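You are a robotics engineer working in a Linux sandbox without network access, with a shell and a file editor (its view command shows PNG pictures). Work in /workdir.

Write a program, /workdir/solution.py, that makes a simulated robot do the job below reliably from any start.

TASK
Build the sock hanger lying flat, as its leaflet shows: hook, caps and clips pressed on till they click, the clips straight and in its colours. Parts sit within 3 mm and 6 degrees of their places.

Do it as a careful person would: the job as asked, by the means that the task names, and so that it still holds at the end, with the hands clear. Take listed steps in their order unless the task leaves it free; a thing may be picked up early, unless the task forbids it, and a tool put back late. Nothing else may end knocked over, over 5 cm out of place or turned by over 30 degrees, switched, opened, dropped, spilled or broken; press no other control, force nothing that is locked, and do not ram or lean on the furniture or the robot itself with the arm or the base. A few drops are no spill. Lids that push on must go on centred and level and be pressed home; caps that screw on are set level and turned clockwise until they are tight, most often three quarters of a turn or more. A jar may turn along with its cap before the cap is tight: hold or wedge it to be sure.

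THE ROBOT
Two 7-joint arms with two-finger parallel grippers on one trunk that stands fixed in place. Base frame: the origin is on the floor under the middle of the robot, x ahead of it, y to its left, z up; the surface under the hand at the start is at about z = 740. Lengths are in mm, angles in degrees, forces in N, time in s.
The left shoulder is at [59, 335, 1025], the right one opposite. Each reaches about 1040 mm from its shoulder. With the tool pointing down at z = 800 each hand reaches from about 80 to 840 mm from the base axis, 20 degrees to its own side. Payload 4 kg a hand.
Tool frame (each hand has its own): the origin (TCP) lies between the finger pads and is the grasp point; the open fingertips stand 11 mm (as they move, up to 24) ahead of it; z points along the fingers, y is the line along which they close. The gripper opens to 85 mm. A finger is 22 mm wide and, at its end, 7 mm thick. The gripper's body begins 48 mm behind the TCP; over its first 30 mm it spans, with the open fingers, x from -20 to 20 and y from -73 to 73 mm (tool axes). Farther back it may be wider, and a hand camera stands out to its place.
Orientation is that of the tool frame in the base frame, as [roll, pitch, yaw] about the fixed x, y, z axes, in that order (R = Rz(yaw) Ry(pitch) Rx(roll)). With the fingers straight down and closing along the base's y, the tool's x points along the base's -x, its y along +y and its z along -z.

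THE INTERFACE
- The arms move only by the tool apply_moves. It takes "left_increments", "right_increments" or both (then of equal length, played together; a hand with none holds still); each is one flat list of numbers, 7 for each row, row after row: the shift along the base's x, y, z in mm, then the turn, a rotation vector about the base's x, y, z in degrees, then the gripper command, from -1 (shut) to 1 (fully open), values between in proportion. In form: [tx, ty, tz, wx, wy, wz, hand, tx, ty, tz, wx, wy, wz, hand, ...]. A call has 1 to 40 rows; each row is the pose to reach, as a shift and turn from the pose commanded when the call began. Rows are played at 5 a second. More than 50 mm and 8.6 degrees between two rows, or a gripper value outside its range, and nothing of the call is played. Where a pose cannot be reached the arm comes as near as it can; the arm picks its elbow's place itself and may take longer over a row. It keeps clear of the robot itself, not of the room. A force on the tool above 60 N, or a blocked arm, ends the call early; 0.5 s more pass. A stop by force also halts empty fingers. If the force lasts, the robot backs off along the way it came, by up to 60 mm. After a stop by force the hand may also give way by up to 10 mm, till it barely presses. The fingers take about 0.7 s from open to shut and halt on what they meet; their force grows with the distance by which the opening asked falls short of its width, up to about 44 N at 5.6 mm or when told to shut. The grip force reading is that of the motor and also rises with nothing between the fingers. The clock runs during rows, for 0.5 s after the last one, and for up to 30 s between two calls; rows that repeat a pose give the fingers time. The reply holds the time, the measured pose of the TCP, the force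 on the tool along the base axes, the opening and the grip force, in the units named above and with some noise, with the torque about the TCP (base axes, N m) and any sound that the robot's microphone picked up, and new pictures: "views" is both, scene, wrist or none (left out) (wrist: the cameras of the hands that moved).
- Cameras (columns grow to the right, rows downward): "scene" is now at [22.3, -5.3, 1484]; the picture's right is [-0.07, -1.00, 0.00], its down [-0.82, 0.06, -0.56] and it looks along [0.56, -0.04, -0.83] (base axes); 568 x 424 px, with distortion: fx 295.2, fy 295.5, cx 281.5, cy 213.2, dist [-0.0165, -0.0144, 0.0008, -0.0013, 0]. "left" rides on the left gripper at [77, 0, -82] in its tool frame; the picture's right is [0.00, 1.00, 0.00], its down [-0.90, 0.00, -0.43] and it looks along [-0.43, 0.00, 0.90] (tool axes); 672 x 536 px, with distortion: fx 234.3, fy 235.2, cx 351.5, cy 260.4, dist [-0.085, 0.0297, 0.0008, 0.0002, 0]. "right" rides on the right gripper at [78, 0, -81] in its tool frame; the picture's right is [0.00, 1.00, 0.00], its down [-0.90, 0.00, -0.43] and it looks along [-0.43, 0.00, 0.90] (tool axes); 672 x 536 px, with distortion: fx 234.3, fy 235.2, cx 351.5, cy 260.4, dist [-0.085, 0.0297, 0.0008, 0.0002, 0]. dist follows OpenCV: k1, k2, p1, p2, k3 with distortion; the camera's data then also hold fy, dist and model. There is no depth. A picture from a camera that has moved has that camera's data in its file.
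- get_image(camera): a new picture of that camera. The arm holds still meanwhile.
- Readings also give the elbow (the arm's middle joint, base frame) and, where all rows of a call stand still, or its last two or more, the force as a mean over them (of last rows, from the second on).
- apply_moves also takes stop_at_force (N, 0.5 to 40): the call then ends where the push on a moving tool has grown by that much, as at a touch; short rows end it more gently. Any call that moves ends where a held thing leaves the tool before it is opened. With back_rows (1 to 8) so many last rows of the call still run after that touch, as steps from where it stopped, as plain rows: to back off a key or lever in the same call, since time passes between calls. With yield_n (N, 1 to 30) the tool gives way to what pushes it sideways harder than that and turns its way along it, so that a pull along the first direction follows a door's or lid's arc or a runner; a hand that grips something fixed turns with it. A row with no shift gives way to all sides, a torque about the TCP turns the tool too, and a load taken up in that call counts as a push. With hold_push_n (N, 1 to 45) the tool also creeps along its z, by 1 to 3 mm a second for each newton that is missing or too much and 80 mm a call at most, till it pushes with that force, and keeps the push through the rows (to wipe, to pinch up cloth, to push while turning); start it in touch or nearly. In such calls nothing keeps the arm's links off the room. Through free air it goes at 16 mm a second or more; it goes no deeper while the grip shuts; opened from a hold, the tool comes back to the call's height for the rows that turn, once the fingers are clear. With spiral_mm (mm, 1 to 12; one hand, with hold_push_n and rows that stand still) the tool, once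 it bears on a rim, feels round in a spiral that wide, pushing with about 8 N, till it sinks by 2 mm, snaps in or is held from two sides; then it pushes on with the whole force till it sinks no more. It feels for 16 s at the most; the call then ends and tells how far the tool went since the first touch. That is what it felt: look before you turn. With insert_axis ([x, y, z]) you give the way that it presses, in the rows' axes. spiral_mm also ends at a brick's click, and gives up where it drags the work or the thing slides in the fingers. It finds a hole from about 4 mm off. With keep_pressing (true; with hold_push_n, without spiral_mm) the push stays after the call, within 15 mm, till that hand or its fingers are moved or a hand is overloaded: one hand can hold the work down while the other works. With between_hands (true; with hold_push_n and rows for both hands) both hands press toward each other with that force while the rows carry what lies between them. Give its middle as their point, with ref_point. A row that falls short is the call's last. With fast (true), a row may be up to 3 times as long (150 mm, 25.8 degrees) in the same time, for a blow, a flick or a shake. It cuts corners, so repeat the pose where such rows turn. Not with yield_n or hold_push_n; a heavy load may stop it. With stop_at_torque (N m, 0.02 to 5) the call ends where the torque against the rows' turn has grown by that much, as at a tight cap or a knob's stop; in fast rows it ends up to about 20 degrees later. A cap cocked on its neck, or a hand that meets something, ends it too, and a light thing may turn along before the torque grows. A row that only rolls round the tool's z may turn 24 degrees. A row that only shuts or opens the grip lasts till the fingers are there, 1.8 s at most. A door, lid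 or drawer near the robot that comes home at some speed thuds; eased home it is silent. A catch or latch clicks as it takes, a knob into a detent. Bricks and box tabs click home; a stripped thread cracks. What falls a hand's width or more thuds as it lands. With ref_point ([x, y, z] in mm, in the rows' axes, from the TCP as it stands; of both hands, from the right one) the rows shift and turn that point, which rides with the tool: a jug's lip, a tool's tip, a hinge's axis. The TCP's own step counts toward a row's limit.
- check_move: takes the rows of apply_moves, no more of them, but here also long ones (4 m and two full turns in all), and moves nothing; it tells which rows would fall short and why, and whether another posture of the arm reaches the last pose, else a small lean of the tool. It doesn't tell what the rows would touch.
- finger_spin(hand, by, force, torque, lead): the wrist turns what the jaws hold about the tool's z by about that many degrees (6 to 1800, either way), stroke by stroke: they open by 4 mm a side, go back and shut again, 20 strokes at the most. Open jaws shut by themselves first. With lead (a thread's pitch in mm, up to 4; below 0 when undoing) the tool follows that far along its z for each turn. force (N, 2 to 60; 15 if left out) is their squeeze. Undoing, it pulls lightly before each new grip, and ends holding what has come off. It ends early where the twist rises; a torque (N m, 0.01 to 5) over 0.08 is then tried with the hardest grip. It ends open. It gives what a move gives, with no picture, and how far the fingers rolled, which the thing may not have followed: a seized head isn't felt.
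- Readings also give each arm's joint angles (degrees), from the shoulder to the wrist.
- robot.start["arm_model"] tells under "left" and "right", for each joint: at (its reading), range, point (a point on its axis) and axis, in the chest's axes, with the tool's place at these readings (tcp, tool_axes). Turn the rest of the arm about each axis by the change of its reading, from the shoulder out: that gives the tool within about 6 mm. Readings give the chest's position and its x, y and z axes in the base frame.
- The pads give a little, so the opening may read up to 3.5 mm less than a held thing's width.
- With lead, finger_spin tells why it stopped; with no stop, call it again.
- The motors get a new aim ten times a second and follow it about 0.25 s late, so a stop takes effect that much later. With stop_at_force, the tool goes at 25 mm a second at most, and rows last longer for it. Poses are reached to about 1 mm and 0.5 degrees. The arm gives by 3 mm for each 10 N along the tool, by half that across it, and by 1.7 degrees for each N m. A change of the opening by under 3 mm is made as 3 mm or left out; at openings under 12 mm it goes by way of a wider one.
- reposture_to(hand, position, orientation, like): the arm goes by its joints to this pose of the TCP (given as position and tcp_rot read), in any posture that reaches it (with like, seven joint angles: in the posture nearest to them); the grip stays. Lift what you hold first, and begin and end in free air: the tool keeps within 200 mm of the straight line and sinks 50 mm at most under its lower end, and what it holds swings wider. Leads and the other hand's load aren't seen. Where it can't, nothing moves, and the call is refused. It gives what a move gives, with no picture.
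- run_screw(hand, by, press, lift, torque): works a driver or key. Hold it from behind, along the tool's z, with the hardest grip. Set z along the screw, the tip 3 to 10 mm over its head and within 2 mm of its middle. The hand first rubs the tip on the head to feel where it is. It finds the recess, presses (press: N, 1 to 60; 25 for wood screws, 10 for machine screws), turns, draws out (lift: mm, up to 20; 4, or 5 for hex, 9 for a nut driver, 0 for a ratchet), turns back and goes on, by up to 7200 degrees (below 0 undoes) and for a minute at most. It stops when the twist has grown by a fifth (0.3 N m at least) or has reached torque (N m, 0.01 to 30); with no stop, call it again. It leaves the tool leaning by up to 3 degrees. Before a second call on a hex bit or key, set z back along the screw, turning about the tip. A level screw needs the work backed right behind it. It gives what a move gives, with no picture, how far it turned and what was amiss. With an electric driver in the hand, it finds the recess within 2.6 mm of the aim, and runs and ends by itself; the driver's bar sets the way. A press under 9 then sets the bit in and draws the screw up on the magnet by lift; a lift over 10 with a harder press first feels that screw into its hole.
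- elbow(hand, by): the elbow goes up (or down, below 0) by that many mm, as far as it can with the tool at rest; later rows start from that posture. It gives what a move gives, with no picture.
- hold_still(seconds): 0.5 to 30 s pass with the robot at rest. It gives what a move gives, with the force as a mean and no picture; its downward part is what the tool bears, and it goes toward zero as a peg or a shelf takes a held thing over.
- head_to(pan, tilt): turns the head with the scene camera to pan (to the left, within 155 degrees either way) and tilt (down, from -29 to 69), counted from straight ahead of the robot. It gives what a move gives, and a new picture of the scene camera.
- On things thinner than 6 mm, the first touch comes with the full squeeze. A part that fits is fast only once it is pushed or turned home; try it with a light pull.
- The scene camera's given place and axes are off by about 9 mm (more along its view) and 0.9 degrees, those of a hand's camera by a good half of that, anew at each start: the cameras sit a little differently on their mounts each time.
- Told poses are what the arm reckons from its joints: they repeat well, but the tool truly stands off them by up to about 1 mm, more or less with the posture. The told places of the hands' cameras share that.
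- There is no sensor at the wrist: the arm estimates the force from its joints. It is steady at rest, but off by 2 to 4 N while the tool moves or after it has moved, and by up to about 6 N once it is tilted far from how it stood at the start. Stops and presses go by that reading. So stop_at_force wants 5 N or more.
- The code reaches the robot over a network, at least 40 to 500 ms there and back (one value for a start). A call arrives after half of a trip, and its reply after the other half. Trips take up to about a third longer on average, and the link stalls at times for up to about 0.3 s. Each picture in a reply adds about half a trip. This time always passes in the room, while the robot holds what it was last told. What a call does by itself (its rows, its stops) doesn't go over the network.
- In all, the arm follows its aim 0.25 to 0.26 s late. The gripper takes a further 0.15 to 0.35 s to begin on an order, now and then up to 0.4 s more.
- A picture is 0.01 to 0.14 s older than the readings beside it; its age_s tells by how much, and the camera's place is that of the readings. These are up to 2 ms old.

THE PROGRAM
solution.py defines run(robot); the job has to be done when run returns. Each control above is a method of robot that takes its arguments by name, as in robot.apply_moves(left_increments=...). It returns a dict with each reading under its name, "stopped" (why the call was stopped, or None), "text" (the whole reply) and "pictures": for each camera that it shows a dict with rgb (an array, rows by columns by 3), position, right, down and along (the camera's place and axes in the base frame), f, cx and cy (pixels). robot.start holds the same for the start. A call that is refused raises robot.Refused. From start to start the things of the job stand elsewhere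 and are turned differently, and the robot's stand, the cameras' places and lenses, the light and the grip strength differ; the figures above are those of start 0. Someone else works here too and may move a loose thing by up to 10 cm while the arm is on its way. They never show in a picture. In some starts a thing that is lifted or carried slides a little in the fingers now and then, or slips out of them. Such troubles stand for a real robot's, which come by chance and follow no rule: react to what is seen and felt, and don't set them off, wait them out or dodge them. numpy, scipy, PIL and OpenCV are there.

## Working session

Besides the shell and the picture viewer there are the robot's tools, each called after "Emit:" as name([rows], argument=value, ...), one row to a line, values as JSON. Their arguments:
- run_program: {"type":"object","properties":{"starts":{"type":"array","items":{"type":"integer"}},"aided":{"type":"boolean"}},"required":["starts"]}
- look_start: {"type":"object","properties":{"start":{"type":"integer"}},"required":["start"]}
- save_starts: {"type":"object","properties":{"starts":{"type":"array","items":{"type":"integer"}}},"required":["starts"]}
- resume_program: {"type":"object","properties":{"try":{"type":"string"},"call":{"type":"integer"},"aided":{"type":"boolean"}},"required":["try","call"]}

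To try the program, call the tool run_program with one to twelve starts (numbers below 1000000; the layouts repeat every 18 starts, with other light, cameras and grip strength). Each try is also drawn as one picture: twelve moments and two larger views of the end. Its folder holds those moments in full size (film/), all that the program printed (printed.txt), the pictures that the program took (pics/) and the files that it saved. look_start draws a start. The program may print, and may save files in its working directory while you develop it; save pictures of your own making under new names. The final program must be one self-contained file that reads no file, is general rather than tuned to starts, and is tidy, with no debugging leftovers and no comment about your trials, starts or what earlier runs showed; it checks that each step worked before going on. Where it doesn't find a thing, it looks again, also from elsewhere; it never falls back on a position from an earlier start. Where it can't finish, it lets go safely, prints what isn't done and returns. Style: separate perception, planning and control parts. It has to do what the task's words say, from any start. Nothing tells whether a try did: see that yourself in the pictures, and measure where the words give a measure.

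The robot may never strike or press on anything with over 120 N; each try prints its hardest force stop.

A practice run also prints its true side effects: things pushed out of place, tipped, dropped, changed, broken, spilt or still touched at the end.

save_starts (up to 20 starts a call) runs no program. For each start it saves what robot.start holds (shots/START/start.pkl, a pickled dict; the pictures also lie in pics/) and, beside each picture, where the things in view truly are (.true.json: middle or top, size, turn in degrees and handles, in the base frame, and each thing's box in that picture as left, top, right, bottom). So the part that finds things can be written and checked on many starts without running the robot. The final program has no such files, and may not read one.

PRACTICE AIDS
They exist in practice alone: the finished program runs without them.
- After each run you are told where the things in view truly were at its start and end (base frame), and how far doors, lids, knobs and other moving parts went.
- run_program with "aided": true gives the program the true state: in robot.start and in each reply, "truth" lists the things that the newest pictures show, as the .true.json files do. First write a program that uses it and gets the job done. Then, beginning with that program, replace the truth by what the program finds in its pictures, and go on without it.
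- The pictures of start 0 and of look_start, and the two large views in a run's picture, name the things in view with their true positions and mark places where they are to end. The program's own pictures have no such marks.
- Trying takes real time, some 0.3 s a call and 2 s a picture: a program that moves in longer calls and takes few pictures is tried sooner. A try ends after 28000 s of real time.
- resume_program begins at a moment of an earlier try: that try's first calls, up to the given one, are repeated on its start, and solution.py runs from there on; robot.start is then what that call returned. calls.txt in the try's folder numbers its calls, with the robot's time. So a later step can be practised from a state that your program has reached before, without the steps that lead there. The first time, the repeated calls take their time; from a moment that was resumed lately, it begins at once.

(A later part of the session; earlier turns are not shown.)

```bash
cd /workdir && cat src/20_view.py src/30_scene.py
```

```text
# ======================================================================================
# Perception: pictures, colours and outlines
# ======================================================================================

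WOOD_TINT = np.array([0.20, 0.0, -0.35])  # log of the board's red and blue over its green
CONTRASTS = {  # the mix of red, green and blue in which a colour stands out from its surroundings
    'red': (1.0, -1.2, 0.0), 'yellow': (0.0, 0.75, -1.0), 'blue': (-0.8, 0.0, 1.0), 'teal': (-1.0, 1.0, 0.0),
    'white': (0.0, 0.0, 0.7), 'black': (-0.4, -0.5, 0.0)}


def ramp(value, middle, width):
    return np.clip((value - middle) / width + 0.5, 0, 1)


def sample(image, pixels):
    pixels = np.asarray(pixels, np.float32)
    return cv2.remap(image, pixels[..., 0], pixels[..., 1], cv2.INTER_LINEAR, borderMode=cv2.BORDER_REPLICATE)


def grown(mask, by):
    kernel = cv2.getStructuringElement(cv2.MORPH_ELLIPSE, (2 * abs(by) + 1,) * 2)
    return (cv2.dilate if by > 0 else cv2.erode)(mask.astype(np.uint8), kernel) > 0


@dataclass
class Camera:
    """What is learnt about a hand's camera: how it really sits, and its colour cast."""
    mount: np.ndarray = field(default_factory=lambda: np.eye(4))
    cast: np.ndarray = field(default_factory=lambda: np.zeros(3))
    calibrated: bool = False


class View:
    """A hand camera's picture, with the lens and the hand that took it."""

    def __init__(self, picture, camera, tool, width):
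        self.rgb, self.camera, self.tool, self.width = np.asarray(picture['rgb']), camera, tool, width
        axes = np.array([picture['right'], picture['down'], picture['along']], float).T
        self.told = shift(*picture['position'])
        self.told[:3, :3] = Rotation.from_matrix(axes).as_matrix()
        self.lens = np.array([[picture['f'], 0, picture['cx']],
                              [0, picture.get('fy', picture['f']), picture['cy']], [0, 0, 1]], float)
        self.distortion = np.array(picture.get('dist', np.zeros(5)), float)
        self.known = {}

    @property
    def pose(self):
        return self.told @ self.camera.mount

    def project(self, local):
        """The pixels of points given in the camera's own axes."""
        x, y = np.moveaxis(local[..., :2] / np.maximum(local[..., 2:], 1.0), -1, 0)
        k1, k2, p1, p2, k3 = self.distortion
        square = np.minimum(x * x + y * y, 4.0)
        radial = 1 + square * (k1 + square * (k2 + square * k3))
        bent = np.stack([x * radial + 2 * p1 * x * y + p2 * (square + 2 * x * x),
                         y * radial + 2 * p2 * x * y + p1 * (square + 2 * y * y)], -1)
        return np.clip(bent * np.diag(self.lens)[:2] + self.lens[:2, 2], -3000, 3000)

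    def pixels(self, points):
        return self.project(apply(inverse(self.pose), points))

    def rays(self, pixels):
        plane = cv2.undistortPointsIter(np.array(pixels, float).reshape(-1, 1, 2), self.lens, self.distortion,
                                        None, None, (3, 12, 1e-6)).reshape(-1, 2)
        return np.c_[plane, np.ones(len(plane))]

    def on_level(self, pixels, z):
        """The points at height z that are seen at these pixels."""
        rays = self.rays(pixels) @ self.pose[:3, :3].T
        return self.pose[:3, 3] + rays * (z - self.pose[2, 3]) / np.minimum(rays[:, 2:], -0.05)

    def draw(self, shape, local, zoom=1):
        """A shape's mask at a pose in the camera's axes, and its top left pixel; zoomed masks are cropped."""
        points, ends = apply(local, np.vstack(shape)), np.cumsum([len(solid) for solid in shape])
        corners, size = self.project(points), np.array(self.rgb.shape[1::-1])
        low = np.clip(np.floor(corners.min(0)) - 2, -4, size) if zoom > 1 else np.zeros(2)
        high = np.clip(np.ceil(corners.max(0)) + 3, low + 1, size + 4) if zoom > 1 else size
        mask = np.zeros((zoom * (high - low)).astype(int)[::-1], np.uint8)
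        corners = np.round((corners - low) * zoom * 16).astype(np.int32)
        for first, last, depth in zip([0, *ends], ends, np.minimum.reduceat(points[:, 2], [0, *ends[:-1]])):
            if depth > 5:
                cv2.fillConvexPoly(mask, cv2.convexHull(corners[first:last]), 1, cv2.LINE_8, 4)
        return mask, low

    def mask(self, shape, pose):
        return self.draw(shape, inverse(self.pose) @ pose)[0] > 0

    def silhouette(self, parts, margin=4):
        solids = [apply(part.pose, solid) for part in parts for solid in SHAPES[part.kind]]
        return grown(self.mask(solids, np.eye(4)), margin) if solids else np.zeros(self.rgb.shape[:2], bool)

    def share(self, part):
        """How much of a part is in free view."""
        return float(sample(self.clear, self.pixels(apply(part.pose, CLOUDS[part.kind][None, ::7]))).mean())

    def outline(self, shape, local):
        """Points on a shape's outline: their pixels, outward normals and places on the shape."""
        zoom, span = 4, 6
        mask, corner = self.draw(shape, local, zoom)
        loops = [loop[:, 0] / zoom + corner for loop in cv2.findContours(mask, cv2.RETR_LIST, cv2.CHAIN_APPROX_NONE)[0]
                 if len(loop) > 5 * span]
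        if not loops:
            return np.zeros((0, 2)), np.zeros((0, 2)), np.zeros((0, 3))
        pixels = np.vstack([(sum(np.roll(loop, i, 0) for i in range(-2, 3)) / 5)[::span] for loop in loops])
        along = np.vstack([(np.roll(loop, -span, 0) - np.roll(loop, span, 0))[::span] for loop in loops])
        normals = along[:, ::-1] * [-1, 1] / (np.linalg.norm(along, axis=1)[:, None] + 1e-9)
        corners = apply(local, np.vstack(shape))
        depths = corners[cKDTree(self.project(corners)).query(pixels)[1], 2:]
        return pixels, normals, apply(inverse(local), self.rays(pixels) * depths)

    def remembered(self, name, compute):
        key = name, self.camera.calibrated, self.camera.cast.tobytes()
            self.known[key] = compute()

    @property
    def clear(self):
        """The pixels that the hand doesn't hide."""
        def compute():
            clear = ~grown(self.mask(hand_shape(self.width), self.tool), 1 if self.camera.calibrated else 24)
            clear[[0, 1, -2, -1]] = clear[:, [0, 1, -2, -1]] = False
            return clear.astype(np.uint8)
        return self.remembered('clear', compute)

    @property
    def logs(self):
        """The log of red, green and blue, without the camera's cast."""
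        return self.remembered('logs', lambda: np.log(cv2.GaussianBlur(self.rgb.astype(np.float32), (0, 0), 0.7) + 8)
                               - self.camera.cast.astype(np.float32))

    def matte(self, colour):
        """How surely each pixel has a colour, from 0 to 1."""
        def compute():
            light = self.logs[..., 1]
            red, blue = self.logs[..., 0] - light, self.logs[..., 2] - light
            if colour == 'white':
                small = cv2.resize(light * 40, None, fx=0.25, fy=0.25, interpolation=cv2.INTER_AREA).astype(np.uint8)
                light = light - cv2.resize(cv2.medianBlur(small, 21), light.shape[::-1]) / np.float32(40)
            return {
                'red': lambda: ramp(red + 0.5 * blue, 0.22, 0.2),
                'yellow': lambda: np.minimum(ramp(-blue - 1.7 * red, 0.15, 0.14), ramp(red - 0.5 * blue, 0.25, 0.08)),
                'blue': lambda: ramp(blue, 0.05, 0.12),
                'teal': lambda: np.minimum(ramp(-red - 0.5 * blue, 0.2, 0.16), ramp(0.02, blue, 0.06)),
                'wood': lambda: np.minimum(ramp(-blue, 0.235, 0.08), ramp(0.32, red, 0.04)),
                'neutral': lambda: np.minimum(ramp(0.21, np.abs(blue), 0.08), ramp(0.2, np.abs(red), 0.08)),
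                'white': lambda: np.minimum(self.matte('neutral'), ramp(light, 0.1, 0.1)),
                'grey': lambda: 1 - self.matte('wood'),
                'coloured': lambda: sum(self.matte(colour) for colour in CLIP_COLOURS + ('teal',)),
            }[colour]().astype(np.float32)
        return self.remembered(colour, compute)

    def contrast(self, colour):
        def compute():
            light = cv2.GaussianBlur(self.rgb[..., 1].astype(np.float32), (0, 0), 15) + 20
            return np.exp(self.logs) @ np.float32(CONTRASTS[colour]) / light
        return self.remembered(colour + ' contrast', compute)

    def edges(self, colour, pixels, normals, reach):
        """How far out along each normal the edge of a thing of this colour lies, and how plain it is."""
        steps = np.arange(-2 * reach - 4, 2 * reach + 5) / 2
        lines = pixels[:, None] + normals[:, None] * steps[:, None]
        if colour == 'grey':
            profile = sample(self.logs, lines)
            drop = np.linalg.norm(profile[:, :-4] - profile[:, 4:], axis=2) * 2
        else:
            profile = sample(self.matte(colour) if reach > 2 and colour not in ('white', 'black')
                             else self.contrast(colour), lines)
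            drop = (profile[:, :-4] - profile[:, 4:] + profile[:, 1:-3] - profile[:, 3:-1]) * 1.5
        steps, rows = steps[2:-2], np.arange(len(pixels))
        best = np.argmax((drop * np.exp(-0.5 * (steps / reach) ** 2))[:, 1:-1], axis=1) + 1
        for _ in range(2):
            best = np.clip(best + np.argmax([drop[rows, best + i] for i in (-1, 0, 1)], 0) - 1, 1, len(steps) - 2)
        before, peak, after = (drop[rows, best + i] for i in (-1, 0, 1))
        offsets = steps[best] + np.clip((before - after) / np.minimum(before - 2 * peak + after, -1e-6), -1, 1) / 4
        return offsets, ramp(peak, 0.16, 0.2)

    def shows(self, pixels, normals, hidden=None):
        """Which outline points have a free view to both sides."""
        clear = self.clear if hidden is None else self.clear * ~hidden
        return sample(clear, pixels[:, None] + normals[:, None] * np.array([-1.5, 2.5])[:, None]).min(1) > 0


def align(targets, local_pose, spread, reaches):
    """Finds the parameters at which a thing's outline lies on the edges in the pictures.

    Each target is a view, a shape, its colour and the pixels that hide it. local_pose(parameters, view) is the
    thing's pose in that camera's axes, spread tells how far from zero each parameter may be, and reaches how many
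    pixels each pass searches. Also returns the share of the outline that was found.
    """
    count = len(spread)
    spread = np.append(spread, 0.15)  # the last parameter is by how many pixels blur swells the shape
    parameters, found = np.zeros(count + 1), 0.0
    for reach in reaches:
        slopes, offsets, weights = [], [], []
        for view, shape, colour, hidden in targets:
            local = local_pose(parameters[:count], view)
            pixels, normals, points = view.outline(shape, local)
            shown = view.shows(pixels, normals, hidden) if len(pixels) else np.zeros(0, bool)
            if shown.sum() < 8:
                continue
            pixels, normals, points = pixels[shown], normals[shown], points[shown]
            offset, weight = view.edges(colour, pixels + parameters[count] * normals, normals, reach)
            base = view.project(apply(local, points))
            moved = [view.project(apply(local_pose(parameters[:count] + step, view), points)) - base
                     for step in np.eye(count) * 0.05]
            slopes.append(np.c_[(np.array(moved) * normals).sum(2).T / 0.05, np.ones(len(points))])
            offsets.append(offset)
            weights.append(weight)
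        if not slopes:
            return parameters[:count], 0.0
        slopes, offsets, weights = np.vstack(slopes), np.hstack(offsets), np.hstack(weights)
        step = np.zeros(count + 1)
        for scale in np.array([1.0, 0.5, 0.3, 0.25, 0.25]) * reach:
            trust = weights / (1 + ((offsets - slopes @ step) / scale) ** 2)
            step = np.linalg.solve(slopes.T @ (slopes * trust[:, None]) + np.diag(spread ** -2.0),
                                   slopes.T @ (trust * offsets) - parameters / spread ** 2)
        parameters = parameters + step
        found = float(np.mean(weights * np.exp(-0.5 * (offsets - slopes @ step) ** 2)))
    return parameters[:count], found


def fit(targets, pose, pivot, spread, reaches):
    """Shifts and turns a pose onto the pictures. The six spreads are along and about the pivot's axes."""
    free = np.flatnonzero(spread)

    def posed(parameters):
        motion = np.zeros(6)
        motion[free] = parameters
        return pivot @ shift(*motion[:3]) @ turn(*motion[3:]) @ inverse(pivot) @ pose

    parameters, found = align(targets, lambda parameters, view: inverse(view.pose) @ posed(parameters),
                              np.array(spread)[free], reaches)
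    return posed(parameters), found


def calibrate(views, frame):
    """Finds how a camera really sits on its hand from its views of the frame, and with that the frame's pose."""
    camera, first = views[0].camera, views[0].camera.mount

    def posed(parameters):
        return (first @ shift(*parameters[:3]) @ turn(*parameters[3:6]),
                frame @ shift(*parameters[6:9]) @ turn(z=parameters[9]))

    def local_pose(parameters, view):
        mount, pose = posed(parameters)
        return inverse(view.told @ mount) @ pose

    parameters, found = align([(view, FRAME_FACE, 'white', None) for view in views], local_pose,
                              [8, 8, 8, 1, 1, 1, 20, 20, 8, 5], [20, 14, 10, 6, 4, 2, 2])
    camera.mount, frame = posed(parameters)
    return frame, found


def find_held(view, part):
    """A part as it really lies between the fingers, given how it should."""
    pivot = view.tool @ shift(z=finger_reach(view.width) - 4)
    target, best = (view, SHAPES[part.kind], part.colour, None), None
    spread = [3, 0.5, 1, 0, 0, 0] if part.kind == 'cap' else [3, 0.5, 1, 0.5, 3, 2]
    for slid in (0, -6, 6):
        start = pivot @ shift(slid) @ inverse(pivot) @ part.pose
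        pose, found = fit([target], start, pivot, spread, [8, 5, 3, 2, 2])
        if best is None or found > best.score + 0.1:
            best = replace(part, pose=pose, score=found)
        if best.score > 0.7:
            break
    return best


# ======================================================================================
# Perception: what is known of the scene
# ======================================================================================

class Scene:
    """Where the board, the leaflet, the loose parts and the growing hanger are."""

    def __init__(self, board, rim, frame):
        self.board, self.rim, self.leaflet = board, rim, None
        self.frame, self.bar = Part('frame', 'white', frame), None
        self.loose, self.steps = [self.frame], []
        self.fresh = []  # the loose parts that the last picture showed closely
        self.passed_on = None  # the part that was laid down last

    @property
    def level(self):
        return self.board[2, 3]

    @property
    def slots(self):
        return [slot for step in self.steps for slot in step]

    def missing(self, kind):
        return [slot for slot in self.slots if slot.kind == kind and not slot.filled]

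    def lacks(self, kind):
        return not self.steps or bool(self.missing(kind))

    def next_slots(self):
        """The empty slots of the first step that isn't finished."""
        return next((empty for step in self.steps if (empty := [slot for slot in step if not slot.filled])), [])

    def place(self, slot):
        base = {'frame': self.frame, 'bar': self.bar}.get(slot.base)
        return (self.board if base is None else base.pose) @ slot.seat

    def built(self):
        rails = {'frame': self.frame, 'bar': self.bar}
        return [rails.get(slot.kind) or Part(slot.kind, slot.colour, self.place(slot))
                for slot in self.slots if slot.filled]

    def planned(self):
        """The parts of the finished hanger."""
        poses, parts = {'board': self.board}, []
        for slot in self.slots:
            settled = slot.kind == 'frame' and slot.filled
            poses[slot.kind] = self.frame.pose if settled else poses[slot.base] @ slot.seat
            parts.append(Part(slot.kind, slot.colour, poses[slot.kind]))
        return parts

    def relief(self, parts):
        return Relief(self.board, self.rim, parts)

    def others(self, part):
        return self.built() + [other for other in self.loose if other is not part]

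    def fill(self, slot, part):
        slot.filled = True
        if slot.kind == 'bar':
            self.bar = part
        if part in self.loose:
            self.loose.remove(part)

    def take(self, part):
        self.loose.remove(part)
        self.fresh = []
        part.handled += 1

    def observe(self, view, focus, radius, held=None):
        """Brings the loose parts around a point up to date."""
        def wanted(points):
            return np.linalg.norm((points - focus)[..., :2], axis=-1) < radius

        known = self.built() + ([held] if held else [])
        relief, found = self.relief(self.built()), []
        hidden = grown(view.mask(LEAFLET_STAND, self.leaflet), 6)
        for colour in CLIP_COLOURS + (('teal',) if self.lacks('bar') else ()):
            alike = [part for part in known if part.colour == colour]
            found += find_coloured(view, relief, colour, wanted, hidden | view.silhouette(alike))
        hidden |= view.silhouette(known + found + [self.frame] + [part for part in self.loose if not wanted(part.middle)])
        for kind, find in (('link', find_links), ('cap', find_caps)):
            if self.lacks(kind):
                found += find(view, relief, wanted, hidden)
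                hidden |= view.silhouette(found)
        self.merge(view, focus, [part for part in found if view.share(part) > 0.8])

    def merge(self, view, focus, found):
        self.fresh = []
        for old in [part for part in self.loose if part is not self.frame]:
            near = [new for new in found if new.name == old.name and np.linalg.norm(new.middle - old.middle) < 30]
            close = np.linalg.norm((old.middle - focus)[:2]) < 50
            if near:
                new = min(near, key=lambda new: np.linalg.norm(new.middle - old.middle))
                found.remove(new)
                if old.kind == 'cap' and old.handled and old.rest == new.rest == 1 and abs(wrap(new.yaw - old.yaw)) > 90:
                    new.pose = turned_about(new.pose, new.middle, 180 * UP)  # its two ends look alike from the side
                old.pose, old.rest, old.score = new.pose, new.rest, new.score
                self.fresh += [old] * bool(close)
            elif close and view.share(old) > 0.8:
                self.loose.remove(old)
        self.loose += found

    def track(self, view, rail, held=None):
        """Follows the frame or the bar as it shifts a little. Returns how well it was seen."""
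        load = view.silhouette([held] if held else [], 3)
        hidden = load | view.silhouette([part for part in self.others(rail) if part is not rail], 3)
        targets = [(view, FRAME_FACE if rail is self.frame else SHAPES['bar'], rail.colour, hidden)]
        linked = [slot.seat[1, 3] for slot in self.slots if slot.kind == 'link' and slot.filled]
        for slot in self.slots:
            if slot.kind == 'cap' and slot.base == rail.kind and slot.seat[1, 3] in linked:
                shape, colour = (SHAPES['cap'], 'black') if slot.filled else (BARE_PIN, rail.colour)
                targets.append((view, [apply(slot.seat, solid) for solid in shape], colour, load))
        below = apply(inverse(rail.pose), place_of(view.pose))[1]
        pose, found = fit(targets, rail.pose, rail.pose @ shift(0, below), [3, 3, 1, 0, 0, 1.5], [8, 5, 3, 2, 2])
        if found > 0.5:
            rail.pose = at_height(pose, self.level)
        return found

    def seat_error(self, view, slot):
        """How a mounted part lies in the axes of its place, and how well it was seen."""
        part = Part(slot.kind, slot.colour, self.place(slot))
        self.track(view, getattr(self, slot.base), part)
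        place = self.place(slot)
        pose, found = fit([(view, SHAPES[slot.kind], slot.colour, None)], place, place,
                          [2, 2, 0, 0, 0, 0 if slot.kind == 'cap' else 5], [8, 5, 3, 2, 2])
        return inverse(place) @ pose, found

    def locate_work(self, view):
        """Finds the frame and the bar anew in a view from high up. Returns whether both were seen."""
        if self.track(view, self.frame) < 0.7:
            pose = find_frame([view], self.board)
            if pose is None:
                return False
            if self.bar and len(self.missing('link')) < 2:
                self.bar.pose = pose @ inverse(self.frame.pose) @ self.bar.pose
            self.frame.pose = pose
        return self.track(view, self.frame) > 0.6 and (self.bar is None or self.track(view, self.bar) > 0.6)
```

```bash
cd /workdir && cat src/40_kinematics.py src/44_plan.py
```

```text
# ======================================================================================
# Planning: the arm's reach and the room
# ======================================================================================

CAMERA_IN_TOOL = np.array([77.0, 0.0, -82.0])
WRIST_IN_TOOL = np.array([0.0, 0.0, -310.0])
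HAND_BALLS = np.array([  # x, y, z in the tool frame and radius
    [0, 0, 5, 22], [0, 30, -20, 22], [0, -30, -20, 22], [0, 52, -60, 23], [0, -52, -60, 23],
    [0, 0, -90, 42], [77, 0, -92, 34], [0, 0, -150, 48], [0, 0, -230, 48], [0, 0, -310, 55]], float)
ELBOW_RADIUS = 80.0
JOINT_MARGIN = np.array([8.0, 6.0, 8.0, 3.0, 8.0, 4.0, 8.0])
LEAST_ELBOW_BEND, LEAST_WRIST_BEND = 18.0, 14.0
JOINT_STIFFNESS = np.array([930.0] * 4 + [415.0] * 3)  # N m per radian
GIVE_ALONG, GIVE_ACROSS, GIVE_AROUND = 0.32, 0.06, 1.2  # of the hand itself: mm per N, and degrees per N m
ROW_SHIFT, ROW_TURN = 45.0, 8.0


class Kinematics:
    """One arm's joints, and how they move when the tool is led along a path."""

    def __init__(self, start, side):
        model, chest = start['arm_model'][side], np.array(start['chest position'])
        self.zero = np.array(model['at'], float)
        self.points = np.array(model['point']) + chest
        self.axes = np.array(model['axis']) / np.linalg.norm(model['axis'], axis=1)[:, None]
        self.cross = np.array([np.cross(np.eye(3), axis) for axis in self.axes])
        self.tool = shift(*(np.array(model['tcp']) + chest))
        self.tool[:3, :3] = Rotation.from_matrix(np.array(model['tool_axes']).T).as_matrix()
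        limits = np.array(model['range'])
        self.low, self.high = limits[:, 0] + JOINT_MARGIN, limits[:, 1] - JOINT_MARGIN
        self.low[3], self.low[5] = LEAST_ELBOW_BEND, LEAST_WRIST_BEND
        self.shoulder = self.points[1]

    def forward(self, joints):
        """The tool's pose, a point on each joint's axis, and the Jacobian (m and rad)."""
        angles = np.radians(joints - self.zero)[:, None, None]
        turns = np.eye(3) + np.sin(angles) * self.cross + (1 - np.cos(angles)) * self.cross @ self.cross
        pose, points, axes = np.eye(4), np.empty((7, 3)), np.empty((7, 3))
        for i, (point, rotation) in enumerate(zip(self.points, turns)):
            points[i], axes[i] = pose[:3, :3] @ point + pose[:3, 3], pose[:3, :3] @ self.axes[i]
            pose[:3, :3] = pose[:3, :3] @ rotation
            pose[:3, 3] = points[i] - pose[:3, :3] @ point
        pose = pose @ self.tool
        return pose, points, np.vstack([np.cross(axes, pose[:3, 3] - points).T / 1000, axes.T])

    def follow(self, joints, goal):
        """The joints after the least motion that brings the tool to a near pose, or None."""
        for _ in range(8):
            pose, _, jacobian = self.forward(joints)
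            twist = goal[:3, :3] @ pose[:3, :3].T
            error = np.r_[(goal[:3, 3] - pose[:3, 3]) / 1000, (twist - twist.T)[[2, 0, 1], [1, 2, 0]] / 2]
            if np.abs(error).max() < 1e-3:
                return joints
            step = np.linalg.solve(jacobian @ jacobian.T + 1e-5 * np.eye(6), error)
            joints = joints + np.degrees(jacobian.T @ step)
        return None

    def give(self, joints, lever):
        """The shift and turn that have to be asked of the tool for each newton of push down at a lever."""
        pose, _, jacobian = self.forward(joints)
        torque, along = np.cross(lever / 1000, -UP), -pose[2, 2] * pose[:3, 2]
        motion = jacobian @ (jacobian.T @ np.r_[-UP, torque] / JOINT_STIFFNESS)
        return (motion[:3] * 1000 + GIVE_ALONG * along - GIVE_ACROSS * (UP + along),
                np.degrees(motion[3:]) + GIVE_AROUND * torque)

    def swivel(self, joints):
        """How far the elbow has swung to the left of its highest place."""
        points = self.forward(joints)[1]
        reach = points[5] - points[1]
        left = np.cross(UP, reach)
        top = np.cross(reach, left)
        elbow = points[3] - points[1]
        return np.degrees(np.arctan2(elbow @ left / np.linalg.norm(left), elbow @ top / np.linalg.norm(top)))

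    def with_swivel(self, joints, swivel):
        """The joints that hold the tool still while the elbow swings to this angle, or None."""
        pose = self.forward(joints)[0]
        for _ in range(30):
            now = self.swivel(joints)
            if abs(swivel - now) < 1:
                return joints
            idle = np.linalg.svd(self.forward(joints)[2])[2][-1]
            step = (swivel - now) / (self.swivel(joints + idle) - now)
            joints = self.follow(joints + idle * np.clip(step, -10, 10), pose)
            if joints is None:
                break
        return None

    def path(self, joints, start, goal, row_shift=ROW_SHIFT):
        """Evenly spaced poses to the goal, turning the way round that the wrist allows."""
        yaws = [heading(pose @ DOWN) for pose in (start, goal)]
        tilts = [rotation_vector(turn(z=-yaw) @ pose @ DOWN) for yaw, pose in zip(yaws, (start, goal))]
        reaches = [apply(pose, WRIST_IN_TOOL) - self.shoulder for pose in (start, goal)]
        swing = wrap(np.degrees(np.arctan2(reaches[1][1], reaches[1][0]) - np.arctan2(reaches[0][1], reaches[0][0])))
        sense = -np.sign(self.axes[6] @ self.tool[:3, 2])
        spin = wrap(yaws[1] - yaws[0])
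        if abs(spin) > 20:
            spin = min((spin - 360, spin, spin + 360), key=lambda s: abs(joints[6] + sense * (s - swing)))
        travel = goal[:3, 3] - start[:3, 3]
        count = int(np.ceil(max(1, np.linalg.norm(travel) / row_shift,
                                (abs(spin) + np.linalg.norm(tilts[1] - tilts[0])) / ROW_TURN)))
        return [shift(*(start[:3, 3] + s * travel)) @ turn(z=yaws[0] + s * spin)
                @ turn(*(tilts[0] + s * (tilts[1] - tilts[0]))) @ DOWN for s in np.arange(1, count + 1) / count]

    def rehearse(self, joints, goals, room, spare=0.0):
        """The joints after passing through the goals, or None if a limit or the room is in the way."""
        pose = self.forward(joints)[0]
        low, high = np.minimum(self.low + spare, joints - 2), np.maximum(self.high - spare, joints + 2)
        least = min(spare, self.clearance(joints, room) - 2)
        for goal in goals:
            for pose in self.path(joints, pose, goal):
                joints = self.follow(joints, pose)
                if joints is None or np.any(joints < low) or np.any(joints > high):
                    return None
                if self.clearance(joints, room) < least:
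                    return None
        return joints

    def clearance(self, joints, room):
        pose, points, _ = self.forward(joints)
        balls = np.vstack([np.c_[apply(pose, HAND_BALLS[:, :3]), HAND_BALLS[:, 3]],
                           np.c_[[(points[3] + points[5]) / 2, points[3]], [ELBOW_RADIUS] * 2],
                           np.c_[apply(pose, room.load), np.zeros(len(room.load))]])
        return room.clearance(balls[:, :3], balls[:, 3])


@dataclass
class Room:
    """What an arm has to keep clear of: the walls at the table's sides, the leaflet and the other hand."""
    middle: float = 0.0
    half_width: float = 500.0
    leaflet: np.ndarray = None  # the middle of its lower edge; x points to its back, y along the edge
    leaflet_width: float = TABLE_WIDTH
    other_hand: np.ndarray = None
    load: np.ndarray = field(default_factory=lambda: np.zeros((0, 3)))  # points of a held part, in the tool frame

    def clearance(self, centres, radii):
        gaps = self.half_width - np.abs(centres[:, 1] - self.middle)
        if self.other_hand is not None:
            apart = centres - self.other_hand
            gaps = np.minimum(gaps, np.linalg.norm(np.c_[apart[:, :2], np.minimum(apart[:, 2], 0)], axis=1) - 110)
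        if self.leaflet is not None:
            x, y, z = apply(inverse(self.leaflet), centres).T
            lean = np.radians(LEAFLET_LEAN)
            outside = np.array([z * np.sin(lean) - x * np.cos(lean), np.abs(y) - self.leaflet_width / 2,
                                z - LEAFLET_HEIGHT * np.cos(lean)])
            gaps = np.minimum(gaps, np.linalg.norm(np.maximum(outside, 0), axis=0))
        return float((gaps - radii).min() - 6)


class Reach:
    """Finds the ways by which one arm gets to poses."""
    SWING_HEIGHT = 880.0  # the elbow is swung only with the hand this high
    LONGEST, EASY = 718.0, (460.0, 650.0)  # distances from the shoulder to the wrist

    def __init__(self, kinematics, side):
        self.kinematics, self.outward = kinematics, 1 if side == 'left' else -1
        self.room, self.known = Room(), {}
        self.neutral = shift(500, 260 * self.outward, self.SWING_HEIGHT) @ tool_axes(0, 0)
        joints = kinematics.zero
        for pose in kinematics.path(joints, kinematics.tool, self.neutral):
            joints = kinematics.with_swivel(kinematics.follow(joints, pose), 0)
        self.postures = [kinematics.with_swivel(joints, swivel) for swivel in (0, 15, -15)]

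    @property
    def parking(self):
        """Where the hand waits while the other works."""
        aside = min(400, self.outward * self.room.middle + self.room.half_width - 140)
        return shift(250, self.outward * aside, 1000) @ tool_axes(0, 0)

    def set_room(self, **changes):
        self.room, self.known = replace(self.room, **changes), {}

    def stretch(self, wrists):
        return np.linalg.norm(wrists - self.kinematics.shoulder, axis=-1)

    def strain(self, wrists):
        """How far wrist places lie outside the easy range."""
        stretch = self.stretch(wrists)
        return np.maximum(0, np.maximum(self.EASY[0] - stretch, stretch - self.EASY[1]))

    def allows(self, pose, rise=50.0):
        """Whether the hand can come down to a pose from above."""
        if self.stretch(apply(pose, WRIST_IN_TOOL)) > self.LONGEST:
            return False
        key = (*np.round(pose[:3, 3] / 3), *np.round(pose[:3, :3] * 40).ravel(), rise)
            self.known[key] = any(self.kinematics.rehearse(joints, [shift(z=rise) @ pose, pose], self.room, 4) is not None
                                  for joints in self.postures)

    def route(self, joints, goals, then, load):
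        """Legs to the goals, from which the arm can then go on, or None.

        A leg is a list of poses, and the joints to which the elbow is swung before it or None.
        """
        kinematics, room = self.kinematics, replace(self.room, load=load)

        def onward(joints, legs, swivels):
            for swivel in swivels:
                start = joints if swivel is None else kinematics.with_swivel(joints, swivel)
                if start is None or kinematics.clearance(start, room) < min(0, kinematics.clearance(joints, room)):
                    continue
                end = kinematics.rehearse(start, legs[0] + (then if len(legs) == 1 else []), room)
                if end is None or swivel is None and len(legs) == 1 and abs(kinematics.swivel(end)) > 30:
                    continue
                rest = onward(end, legs[1:], (None, 0, 15, -15, 30, -30)) if len(legs) > 1 else []
                if rest is not None:
                    return [(None if swivel is None else start, legs[0])] + rest
            return None

        pose = kinematics.forward(joints)[0]
        high = at_height(pose, max(pose[2, 3], self.SWING_HEIGHT))
        for legs in ([goals], [[high], goals], [[self.neutral], goals], [[high], [self.neutral], goals]):
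            route = onward(joints, legs, [None])
            if route:
                return route
        return None

    def viewpoints(self, point, gap, yaw, pitch, roll=0.0, ray=-27.0):
        """Poses from which the camera sees a point from that far, along a ray that many degrees off the fingers."""
        outward = np.r_[(point - self.kinematics.shoulder)[:2], 0]
        for lean in (0, 10, -10, 20, -20, 30):
            axes = turn(*np.cross(outward, UP) * lean / np.linalg.norm(outward)) @ tool_axes(yaw, pitch, roll)
            sight = CAMERA_IN_TOOL + gap * np.array([np.sin(np.radians(ray)), 0, np.cos(np.radians(ray))])
            yield shift(*(point - apply(axes, sight))) @ axes


# ======================================================================================
# Planning: grasps, and which part goes where next
# ======================================================================================

FINGER = np.array([[x, y, -back] for x in np.linspace(-11, 11, 9)
                   for y, back in ((0, 0), (3.5, 0), (7.5, 0), (7.5, 9), (9, 18), (19, 31), (30, 45))])
BODY = np.array([[x, y, z] for x in (-20, 0, 20) for y, z in ((0, -47), (40, -47), (40, -24), (58, -55), (75, -85))]
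                + [[x, y, z] for x, z in ((55, -82), (100, -66), (110, -90)) for y in (0, 24)], float)
CARRY_HEIGHT = 42.0  # of anything's lowest point above the board
RELEASE_GAP = 9.0  # by how much the fingers open to let go
MOUNT_PITCHES = (12, 20, 4, -6, 28)
MOUNT_HOLDS = {  # how far along a part it is held for mounting, how high the fingertips are and how wide it is there
    'hook': (0.0, 7.3, 15.0), 'link': (0.0, 2.5, 12.0), 'cap': (0.0, 2.0, 16.0), 'clip': (-22.0, 2.7, 18.6)}
STATIONS = {  # where else it can be held, across its length
    'frame': [(0, -22), (0, 22)], 'bar': [(0, -46), (0, 46), (0, -93), (0, 93)], 'hook': [(0, 0), (52, 0)],
    'link': [(0, 0), (12, 0), (-12, 0)], 'clip': [(-24, 0), (-44, 0), (-58, 0)], 'cap': [(0, 0)]}
HOVERS = {  # where a held part waits beside its seat, so that the camera sees both: ahead and outward
    'hook': (-60, 0), 'link': (-40, 35), 'cap': (0, 25), 'clip': (-16, 0)}
HOVER_HEIGHT = 22.0
TIP_BY_PITCH, TIP_BY_ROLL = 76.0, 55.0  # how far a cap or a long part is tipped before it falls the rest of the way


def hand_points(width, opening, margin=0.0):
    """Points on the hand's underside while its fingers go from one opening to another."""
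    half = np.vstack([FINGER * [1 + margin / 11, 1, 1] + [0, gap / 2, finger_reach(gap)]
                      for gap in np.linspace(width, opening + 2 * margin, 4)] + [BODY])
    return np.vstack([half, half * [1, -1, 1]])


def headroom(relief, tool, points):
    points = apply(tool, points)
    return float((points[:, 2] - relief.at(points)).min())


def fingers_on(point, pitch, width, yaw=0.0, roll=0.0):
    """The tool's pose with the pads on both sides of a point and their lowest corner at its height."""
    sense = 1.0 if pitch >= 0 else -1.0
    return (shift(*point) @ turn(z=yaw) @ turn(x=roll) @ shift(-sense * 11 * max(0.0, 1 - abs(pitch) / 45))
            @ tool_axes(0, pitch) @ shift(sense * 11, 0, -finger_reach(width)))


def mount_hold(kind, pitch):
    """The tool's pose in the axes of a part that it is to mount."""
    along, height, width = MOUNT_HOLDS[kind]
    tool = fingers_on((along, 0, height), pitch, width)
    if kind == 'clip':  # as near to the eye as the rail lets the fingers come
        tool = shift(-RAIL_WIDTH / 2 - 1.7 - apply(tool, [11, 0, finger_reach(width)])[0]) @ tool
    return tool


def hover_pose(slot, place):
    ahead, outward = HOVERS[slot.kind]
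    return place @ shift(ahead, outward * np.sign(slot.seat[1, 3]), HOVER_HEIGHT)


def pressing_poses(slot, place):
    """Poses at which the shut fingertips rest on a part, as near to its pin as they can without touching that."""
    if slot.kind == 'cap':
        return [place @ fingers_on((0, 0, 12), pitch, 0) for pitch in (0, 8, 16, 24)]
    sense, pitches = (1, (10, 20, 30)) if slot.kind == 'hook' else (-1, (-8, -2, 4))
    return [place @ shift(sense * (5.8 + 4 * max(0.0, sense * np.tan(np.radians(pitch)))), 0, 14)
            @ tool_axes(0, pitch) @ shift(sense * 11, 0, -finger_reach(0)) for pitch in pitches]


def alike_poses(part):
    """The poses in which a part would look as it does."""
    turns = range(0, 360, 30) if part.kind == 'cap' and part.rest != 1 else (0, 180) if (
        part.kind == 'link' and part.rest == 0) else (0,)
    axis = part.lean[:3, 2]
    return sorted((turned_about(part.pose, part.middle, axis * angle) for angle in turns),
                  key=lambda pose: abs(replace(part, pose=pose).yaw))


def squared(pose, point, across):
    """A part's pose after the jaws have turned its nearest axis onto the line along which they close."""
    cosines = across @ pose[:3, :3]
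    nearest = np.argmax(np.abs(cosines))
    twist = np.cross(pose[:3, nearest] * np.sign(cosines[nearest]), across)
    return turned_about(pose, point, np.degrees(twist / np.sinc(np.arcsin(min(1.0, np.linalg.norm(twist))) / np.pi)))


def tipped(part):
    """The attitude in which a part is let go to bring it nearer to upright, and the rest in which it lands."""
    vector = rotation_vector(RESTS[part.kind][part.rest])
    angle = np.linalg.norm(vector)
    if part.rest == 0:
        return turn(), 0
    axis, square = vector / angle, 90 * round(angle / 90)
    if part.kind == 'cap':
        axis = np.abs(axis)
    landing = turn(*axis * (square - 90))
    return (turn(*axis * (square - (TIP_BY_PITCH if part.kind == 'cap' else TIP_BY_ROLL))),
            int(np.argmax([np.trace(inverse(rest) @ landing) for rest in RESTS[part.kind]])))


@dataclass
class Grasp:
    part: Part
    tool: np.ndarray
    grip: np.ndarray  # the part's pose in the tool frame once the jaws have shut
    width: float
    opening: float


@dataclass
class Plan:
    side: str
    grasp: Grasp
    slot: Slot = None  # where the part is mounted
    target: np.ndarray = None  # or else its pose when it is let go


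def mount_grasps(part, pitch, relief):
    """Grasps from which an upright part can go straight onto its pin."""
    width = MOUNT_HOLDS[part.kind][2]
    for pose in alike_poses(part):
        pose = lying(part.kind, 0, *part.middle[:2], heading(pose), part.middle[2] - MIDDLES[part.kind][2])
        tool = pose @ mount_hold(part.kind, pitch)
        for gap in (16, 10, 6):
            if headroom(relief, tool, hand_points(width, width + gap, 1.5)) > 1.2:
                yield Grasp(part, tool, inverse(tool) @ pose, width, width + gap)
                break


def any_grasps(part, relief):
    """All grasps that move a part as it lies, the best first."""
    kind, rated = part.kind, []
    if part.rest == 0:
        attitudes = [(pitch, roll) for roll in (0, 12, -12) for pitch in (8, -4, 20, -16, 32)]
    else:
        attitudes = [(50, 0), (-26, 0)] if kind == 'cap' else [(0, 0), (14, 0), (-14, 0)]
    stations = [(0, 0)] * (kind == 'bar') + STATIONS[kind]
    for pose, (rank, station) in itertools.product(alike_poses(part)[:12], enumerate(stations)):
        yaw = replace(part, pose=pose).yaw + (90 if kind in ('frame', 'bar') else 0)
        axes = shift(*apply(pose, [*station, MIDDLES[kind][2]])) @ turn(z=yaw)
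        points = apply(inverse(axes) @ pose, CLOUDS[kind])
        points = points[(np.abs(points[:, 0]) < 10) & (np.abs(points[:, 1]) < 28)]
        width = float(np.ptp(points[:, 1]))
        middle = apply(axes, [0, (points[:, 1].min() + points[:, 1].max()) / 2, 0])
        bottom, top = axes[2, 3] + points[:, 2].min(), axes[2, 3] + points[:, 2].max()
        lowest = bottom + (7.5 if part.rest and kind != 'cap' else -2.0)
        for flip, (order, (pitch, roll)), gap in itertools.product((0, 180), enumerate(attitudes), (26, 16, 10, 6)):
            tool = fingers_on((*middle[:2], 0), pitch, width, yaw + flip, roll)
            tips = max(2.0 - headroom(relief, tool, hand_points(width, width + gap, 1.5)), lowest)
            depth = min(top - tips, 7.0)
            if depth > 3 and (top - tips > 4 or tips > lowest):
                tool = shift(z=tips) @ tool
                grip = inverse(tool) @ squared(pose, middle, tool[:3, 1])
                cost = 4 * (7 - depth) + 60 / gap + rank + order / 2 + abs(wrap(yaw + flip)) / 90
                rated.append((cost, Grasp(part, tool, grip, width, width + gap)))
    return [grasp for _, grasp in sorted(rated, key=lambda pair: pair[0])]


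def let_go_at(grasp, pose, level):
    """A held part's pose, raised or lowered till it or the opening hand just meets a level."""
    hand = apply(pose @ inverse(grasp.grip), hand_points(grasp.width, grasp.width + RELEASE_GAP))
    return shift(z=level - min(apply(pose, HULLS[grasp.part.kind])[:, 2].min(), hand[:, 2].min() - 1)) @ pose


class Planner:
    """Chooses the next part, the arm and the grasp, and where the part goes."""
    PLACE_TOLERANCE = {'frame': (12.0, 4.0), 'bar': (3.0, 0.8)}

    def __init__(self, scene, reaches):
        self.scene, self.reaches = scene, reaches

    def in_place(self, part, slot):
        """Whether the frame or the bar lies well enough for the next step."""
        offset, (far, askew) = inverse(self.scene.place(slot)) @ part.pose, self.PLACE_TOLERANCE[slot.kind]
        return part.rest == 0 and np.hypot(*offset[:2, 3]) < far and abs(heading(offset)) < askew

    def next_plan(self, slots, side):
        """What to do next toward filling the slots, or None if no part for them is known or can be taken."""
        scene = self.scene
        sides = sorted(SIDES, key=lambda other: other != side)
        loose = sorted(scene.loose, key=lambda part: (part.failures, part not in scene.fresh))
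        zone = scene.relief(scene.planned())
        for part in loose:
            if part.kind not in ('frame', 'bar') and part.failures < 3 and self.crowds(part, zone, slots):
                plan = self.transfer(part, sides, scene.planned())
                if plan:
                    return plan
        pairs = [(part, slot) for part in loose for slot in slots if (part.kind, part.colour) == (slot.kind, slot.colour)]
        for _, equals in itertools.groupby(pairs, key=lambda pair: pair[0].failures):
            equals = sorted(equals, key=lambda pair: (
                pair[0] not in scene.fresh, self.nearer_side(pair[0].middle) != side,
                np.linalg.norm(pair[0].middle - place_of(scene.place(pair[1])))))
            for plan_for in (self.direct, self.by_way_of_the_board):
                for part, slot in equals:
                    plan = plan_for(part, slot, sides)
                    if plan:
                        return plan
        return None

    def crowds(self, part, zone, slots):
        """Whether a part lies where the hanger is to be, and isn't about to go into it."""
        if part is self.scene.passed_on:
            return False
        return zone.space(apply(part.pose, CLOUDS[part.kind][::5])).min() < 14

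    def nearer_side(self, point):
        return 'left' if point[1] > 0 else 'right'

    def direct(self, part, slot, sides):
        """A plan that takes a part straight to its slot."""
        scene, place = self.scene, self.scene.place(slot)
        relief = scene.relief(scene.others(part))
        if part.rest:
            return None
        if slot.kind in ('frame', 'bar'):
            for grasp, side in itertools.product(any_grasps(part, relief)[:40], sides):
                target = let_go_at(grasp, place, scene.level)
                if self.reaches[side].allows(grasp.tool) and self.reaches[side].allows(target @ inverse(grasp.grip)):
                    return Plan(side, grasp, target=target)
            return None
        uncertain = part.kind == 'link' and not relief.on_board(apply(part.pose, HULLS['link'])).all()
        if part.tilt > 3 or uncertain or part.doubted:
            return None
        for pitches, side in itertools.product((MOUNT_PITCHES[:3], MOUNT_PITCHES[3:]), sides):
            reach = self.reaches[side]
            for pitch in pitches:
                grip = inverse(mount_hold(slot.kind, pitch))
                if reach.allows(place @ inverse(grip), 15) and reach.allows(hover_pose(slot, place) @ inverse(grip), 25):
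                    for grasp in mount_grasps(part, pitch, relief):
                        if reach.allows(grasp.tool):
                            return Plan(side, grasp, slot)
        return None

    def by_way_of_the_board(self, part, slot, sides):
        """A plan that lays a part down where and how it is easier to take for its slot."""
        place = self.scene.place(slot)
        taker = self.nearer_side(place_of(place))
        return self.transfer(part, sorted(sides, key=lambda side: side != taker), [Part(slot.kind, slot.colour, place)]
                             * (slot.kind != 'bar'), taker)

    def transfer(self, part, sides, keep_free, taker=None):
        scene = self.scene
        grasps = any_grasps(part, scene.relief(scene.others(part)))
        for some in (grasps[:12], grasps[12:]):
            for side in sides:
                for grasp in itertools.islice((grasp for grasp in some if self.reaches[side].allows(grasp.tool)), 6):
                    target = self.free_spot(grasp, side, keep_free, taker)
                    if target is not None:
                        return Plan(side, grasp, target=target)
        return None

    def free_spot(self, grasp, side, keep_free, taker=None):
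        """The pose in which to let a held part go on the board, well within the reach of the arm that takes it next."""
        scene, part, options = self.scene, grasp.part, []
        standing, reserved = scene.relief(scene.others(part)), scene.relief(scene.others(part) + keep_free)
        attitude, rest = tipped(part)
        spots = apply(scene.board, TopView((0, 0, 0), (156, 420), 12).points.reshape(-1, 3))
        spots = spots[reserved.space(spots) > 16]
        for yaw in heading(scene.board) + np.arange(-180, 180, 30):
            pose = let_go_at(grasp, turn(z=yaw) @ attitude @ shift(*-np.array(MIDDLES[part.kind], float)), 0.0)
            tool = pose @ inverse(grasp.grip)
            hand = apply(tool, hand_points(grasp.width, grasp.width + RELEASE_GAP))
            footprint = spots[:, None] + apply(lying(part.kind, rest, 0, 0, yaw, 0), CLOUDS[part.kind][::40])
            space = np.minimum(reserved.space(footprint).min(1),
                               standing.space(spots[:, None] + hand[hand[:, 2] < 30][::3]).min(1) + 7)
            again = lying(part.kind, rest, 0, 0, yaw, 0) @ (mount_hold(part.kind, 12) if part.kind in MOUNT_HOLDS
                                                            and rest == 0 else inverse(grasp.grip))
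            cost = (4 * np.maximum(0, 26 - space) + 0.5 * self.reaches[side].strain(spots + apply(tool, WRIST_IN_TOOL))
                    + self.reaches[taker or side].strain(spots + apply(again, WRIST_IN_TOOL))
                    + 0.15 * abs(yaw) + 0.04 * np.linalg.norm(spots - part.middle, axis=1)
                    + 8 * apply(pose, HULLS[part.kind])[:, 2].min())
            usable = ((space > 12) & standing.on_board(footprint, 8).all(1)
                      & (self.reaches[side].stretch(spots + apply(tool, WRIST_IN_TOOL)) < Reach.LONGEST - 8))
            if apply(pose, HULLS[part.kind])[:, 2].min() < 8:
                options += [(cost[i], shift(*spots[i]) @ pose) for i in np.argsort(cost + 1e6 * ~usable)[[0, 8, 40]]
                            if usable[i]]
        for _, pose in sorted(options, key=lambda option: option[0]):
            if self.reaches[side].allows(pose @ inverse(grasp.grip)):
                return pose
        return None
```

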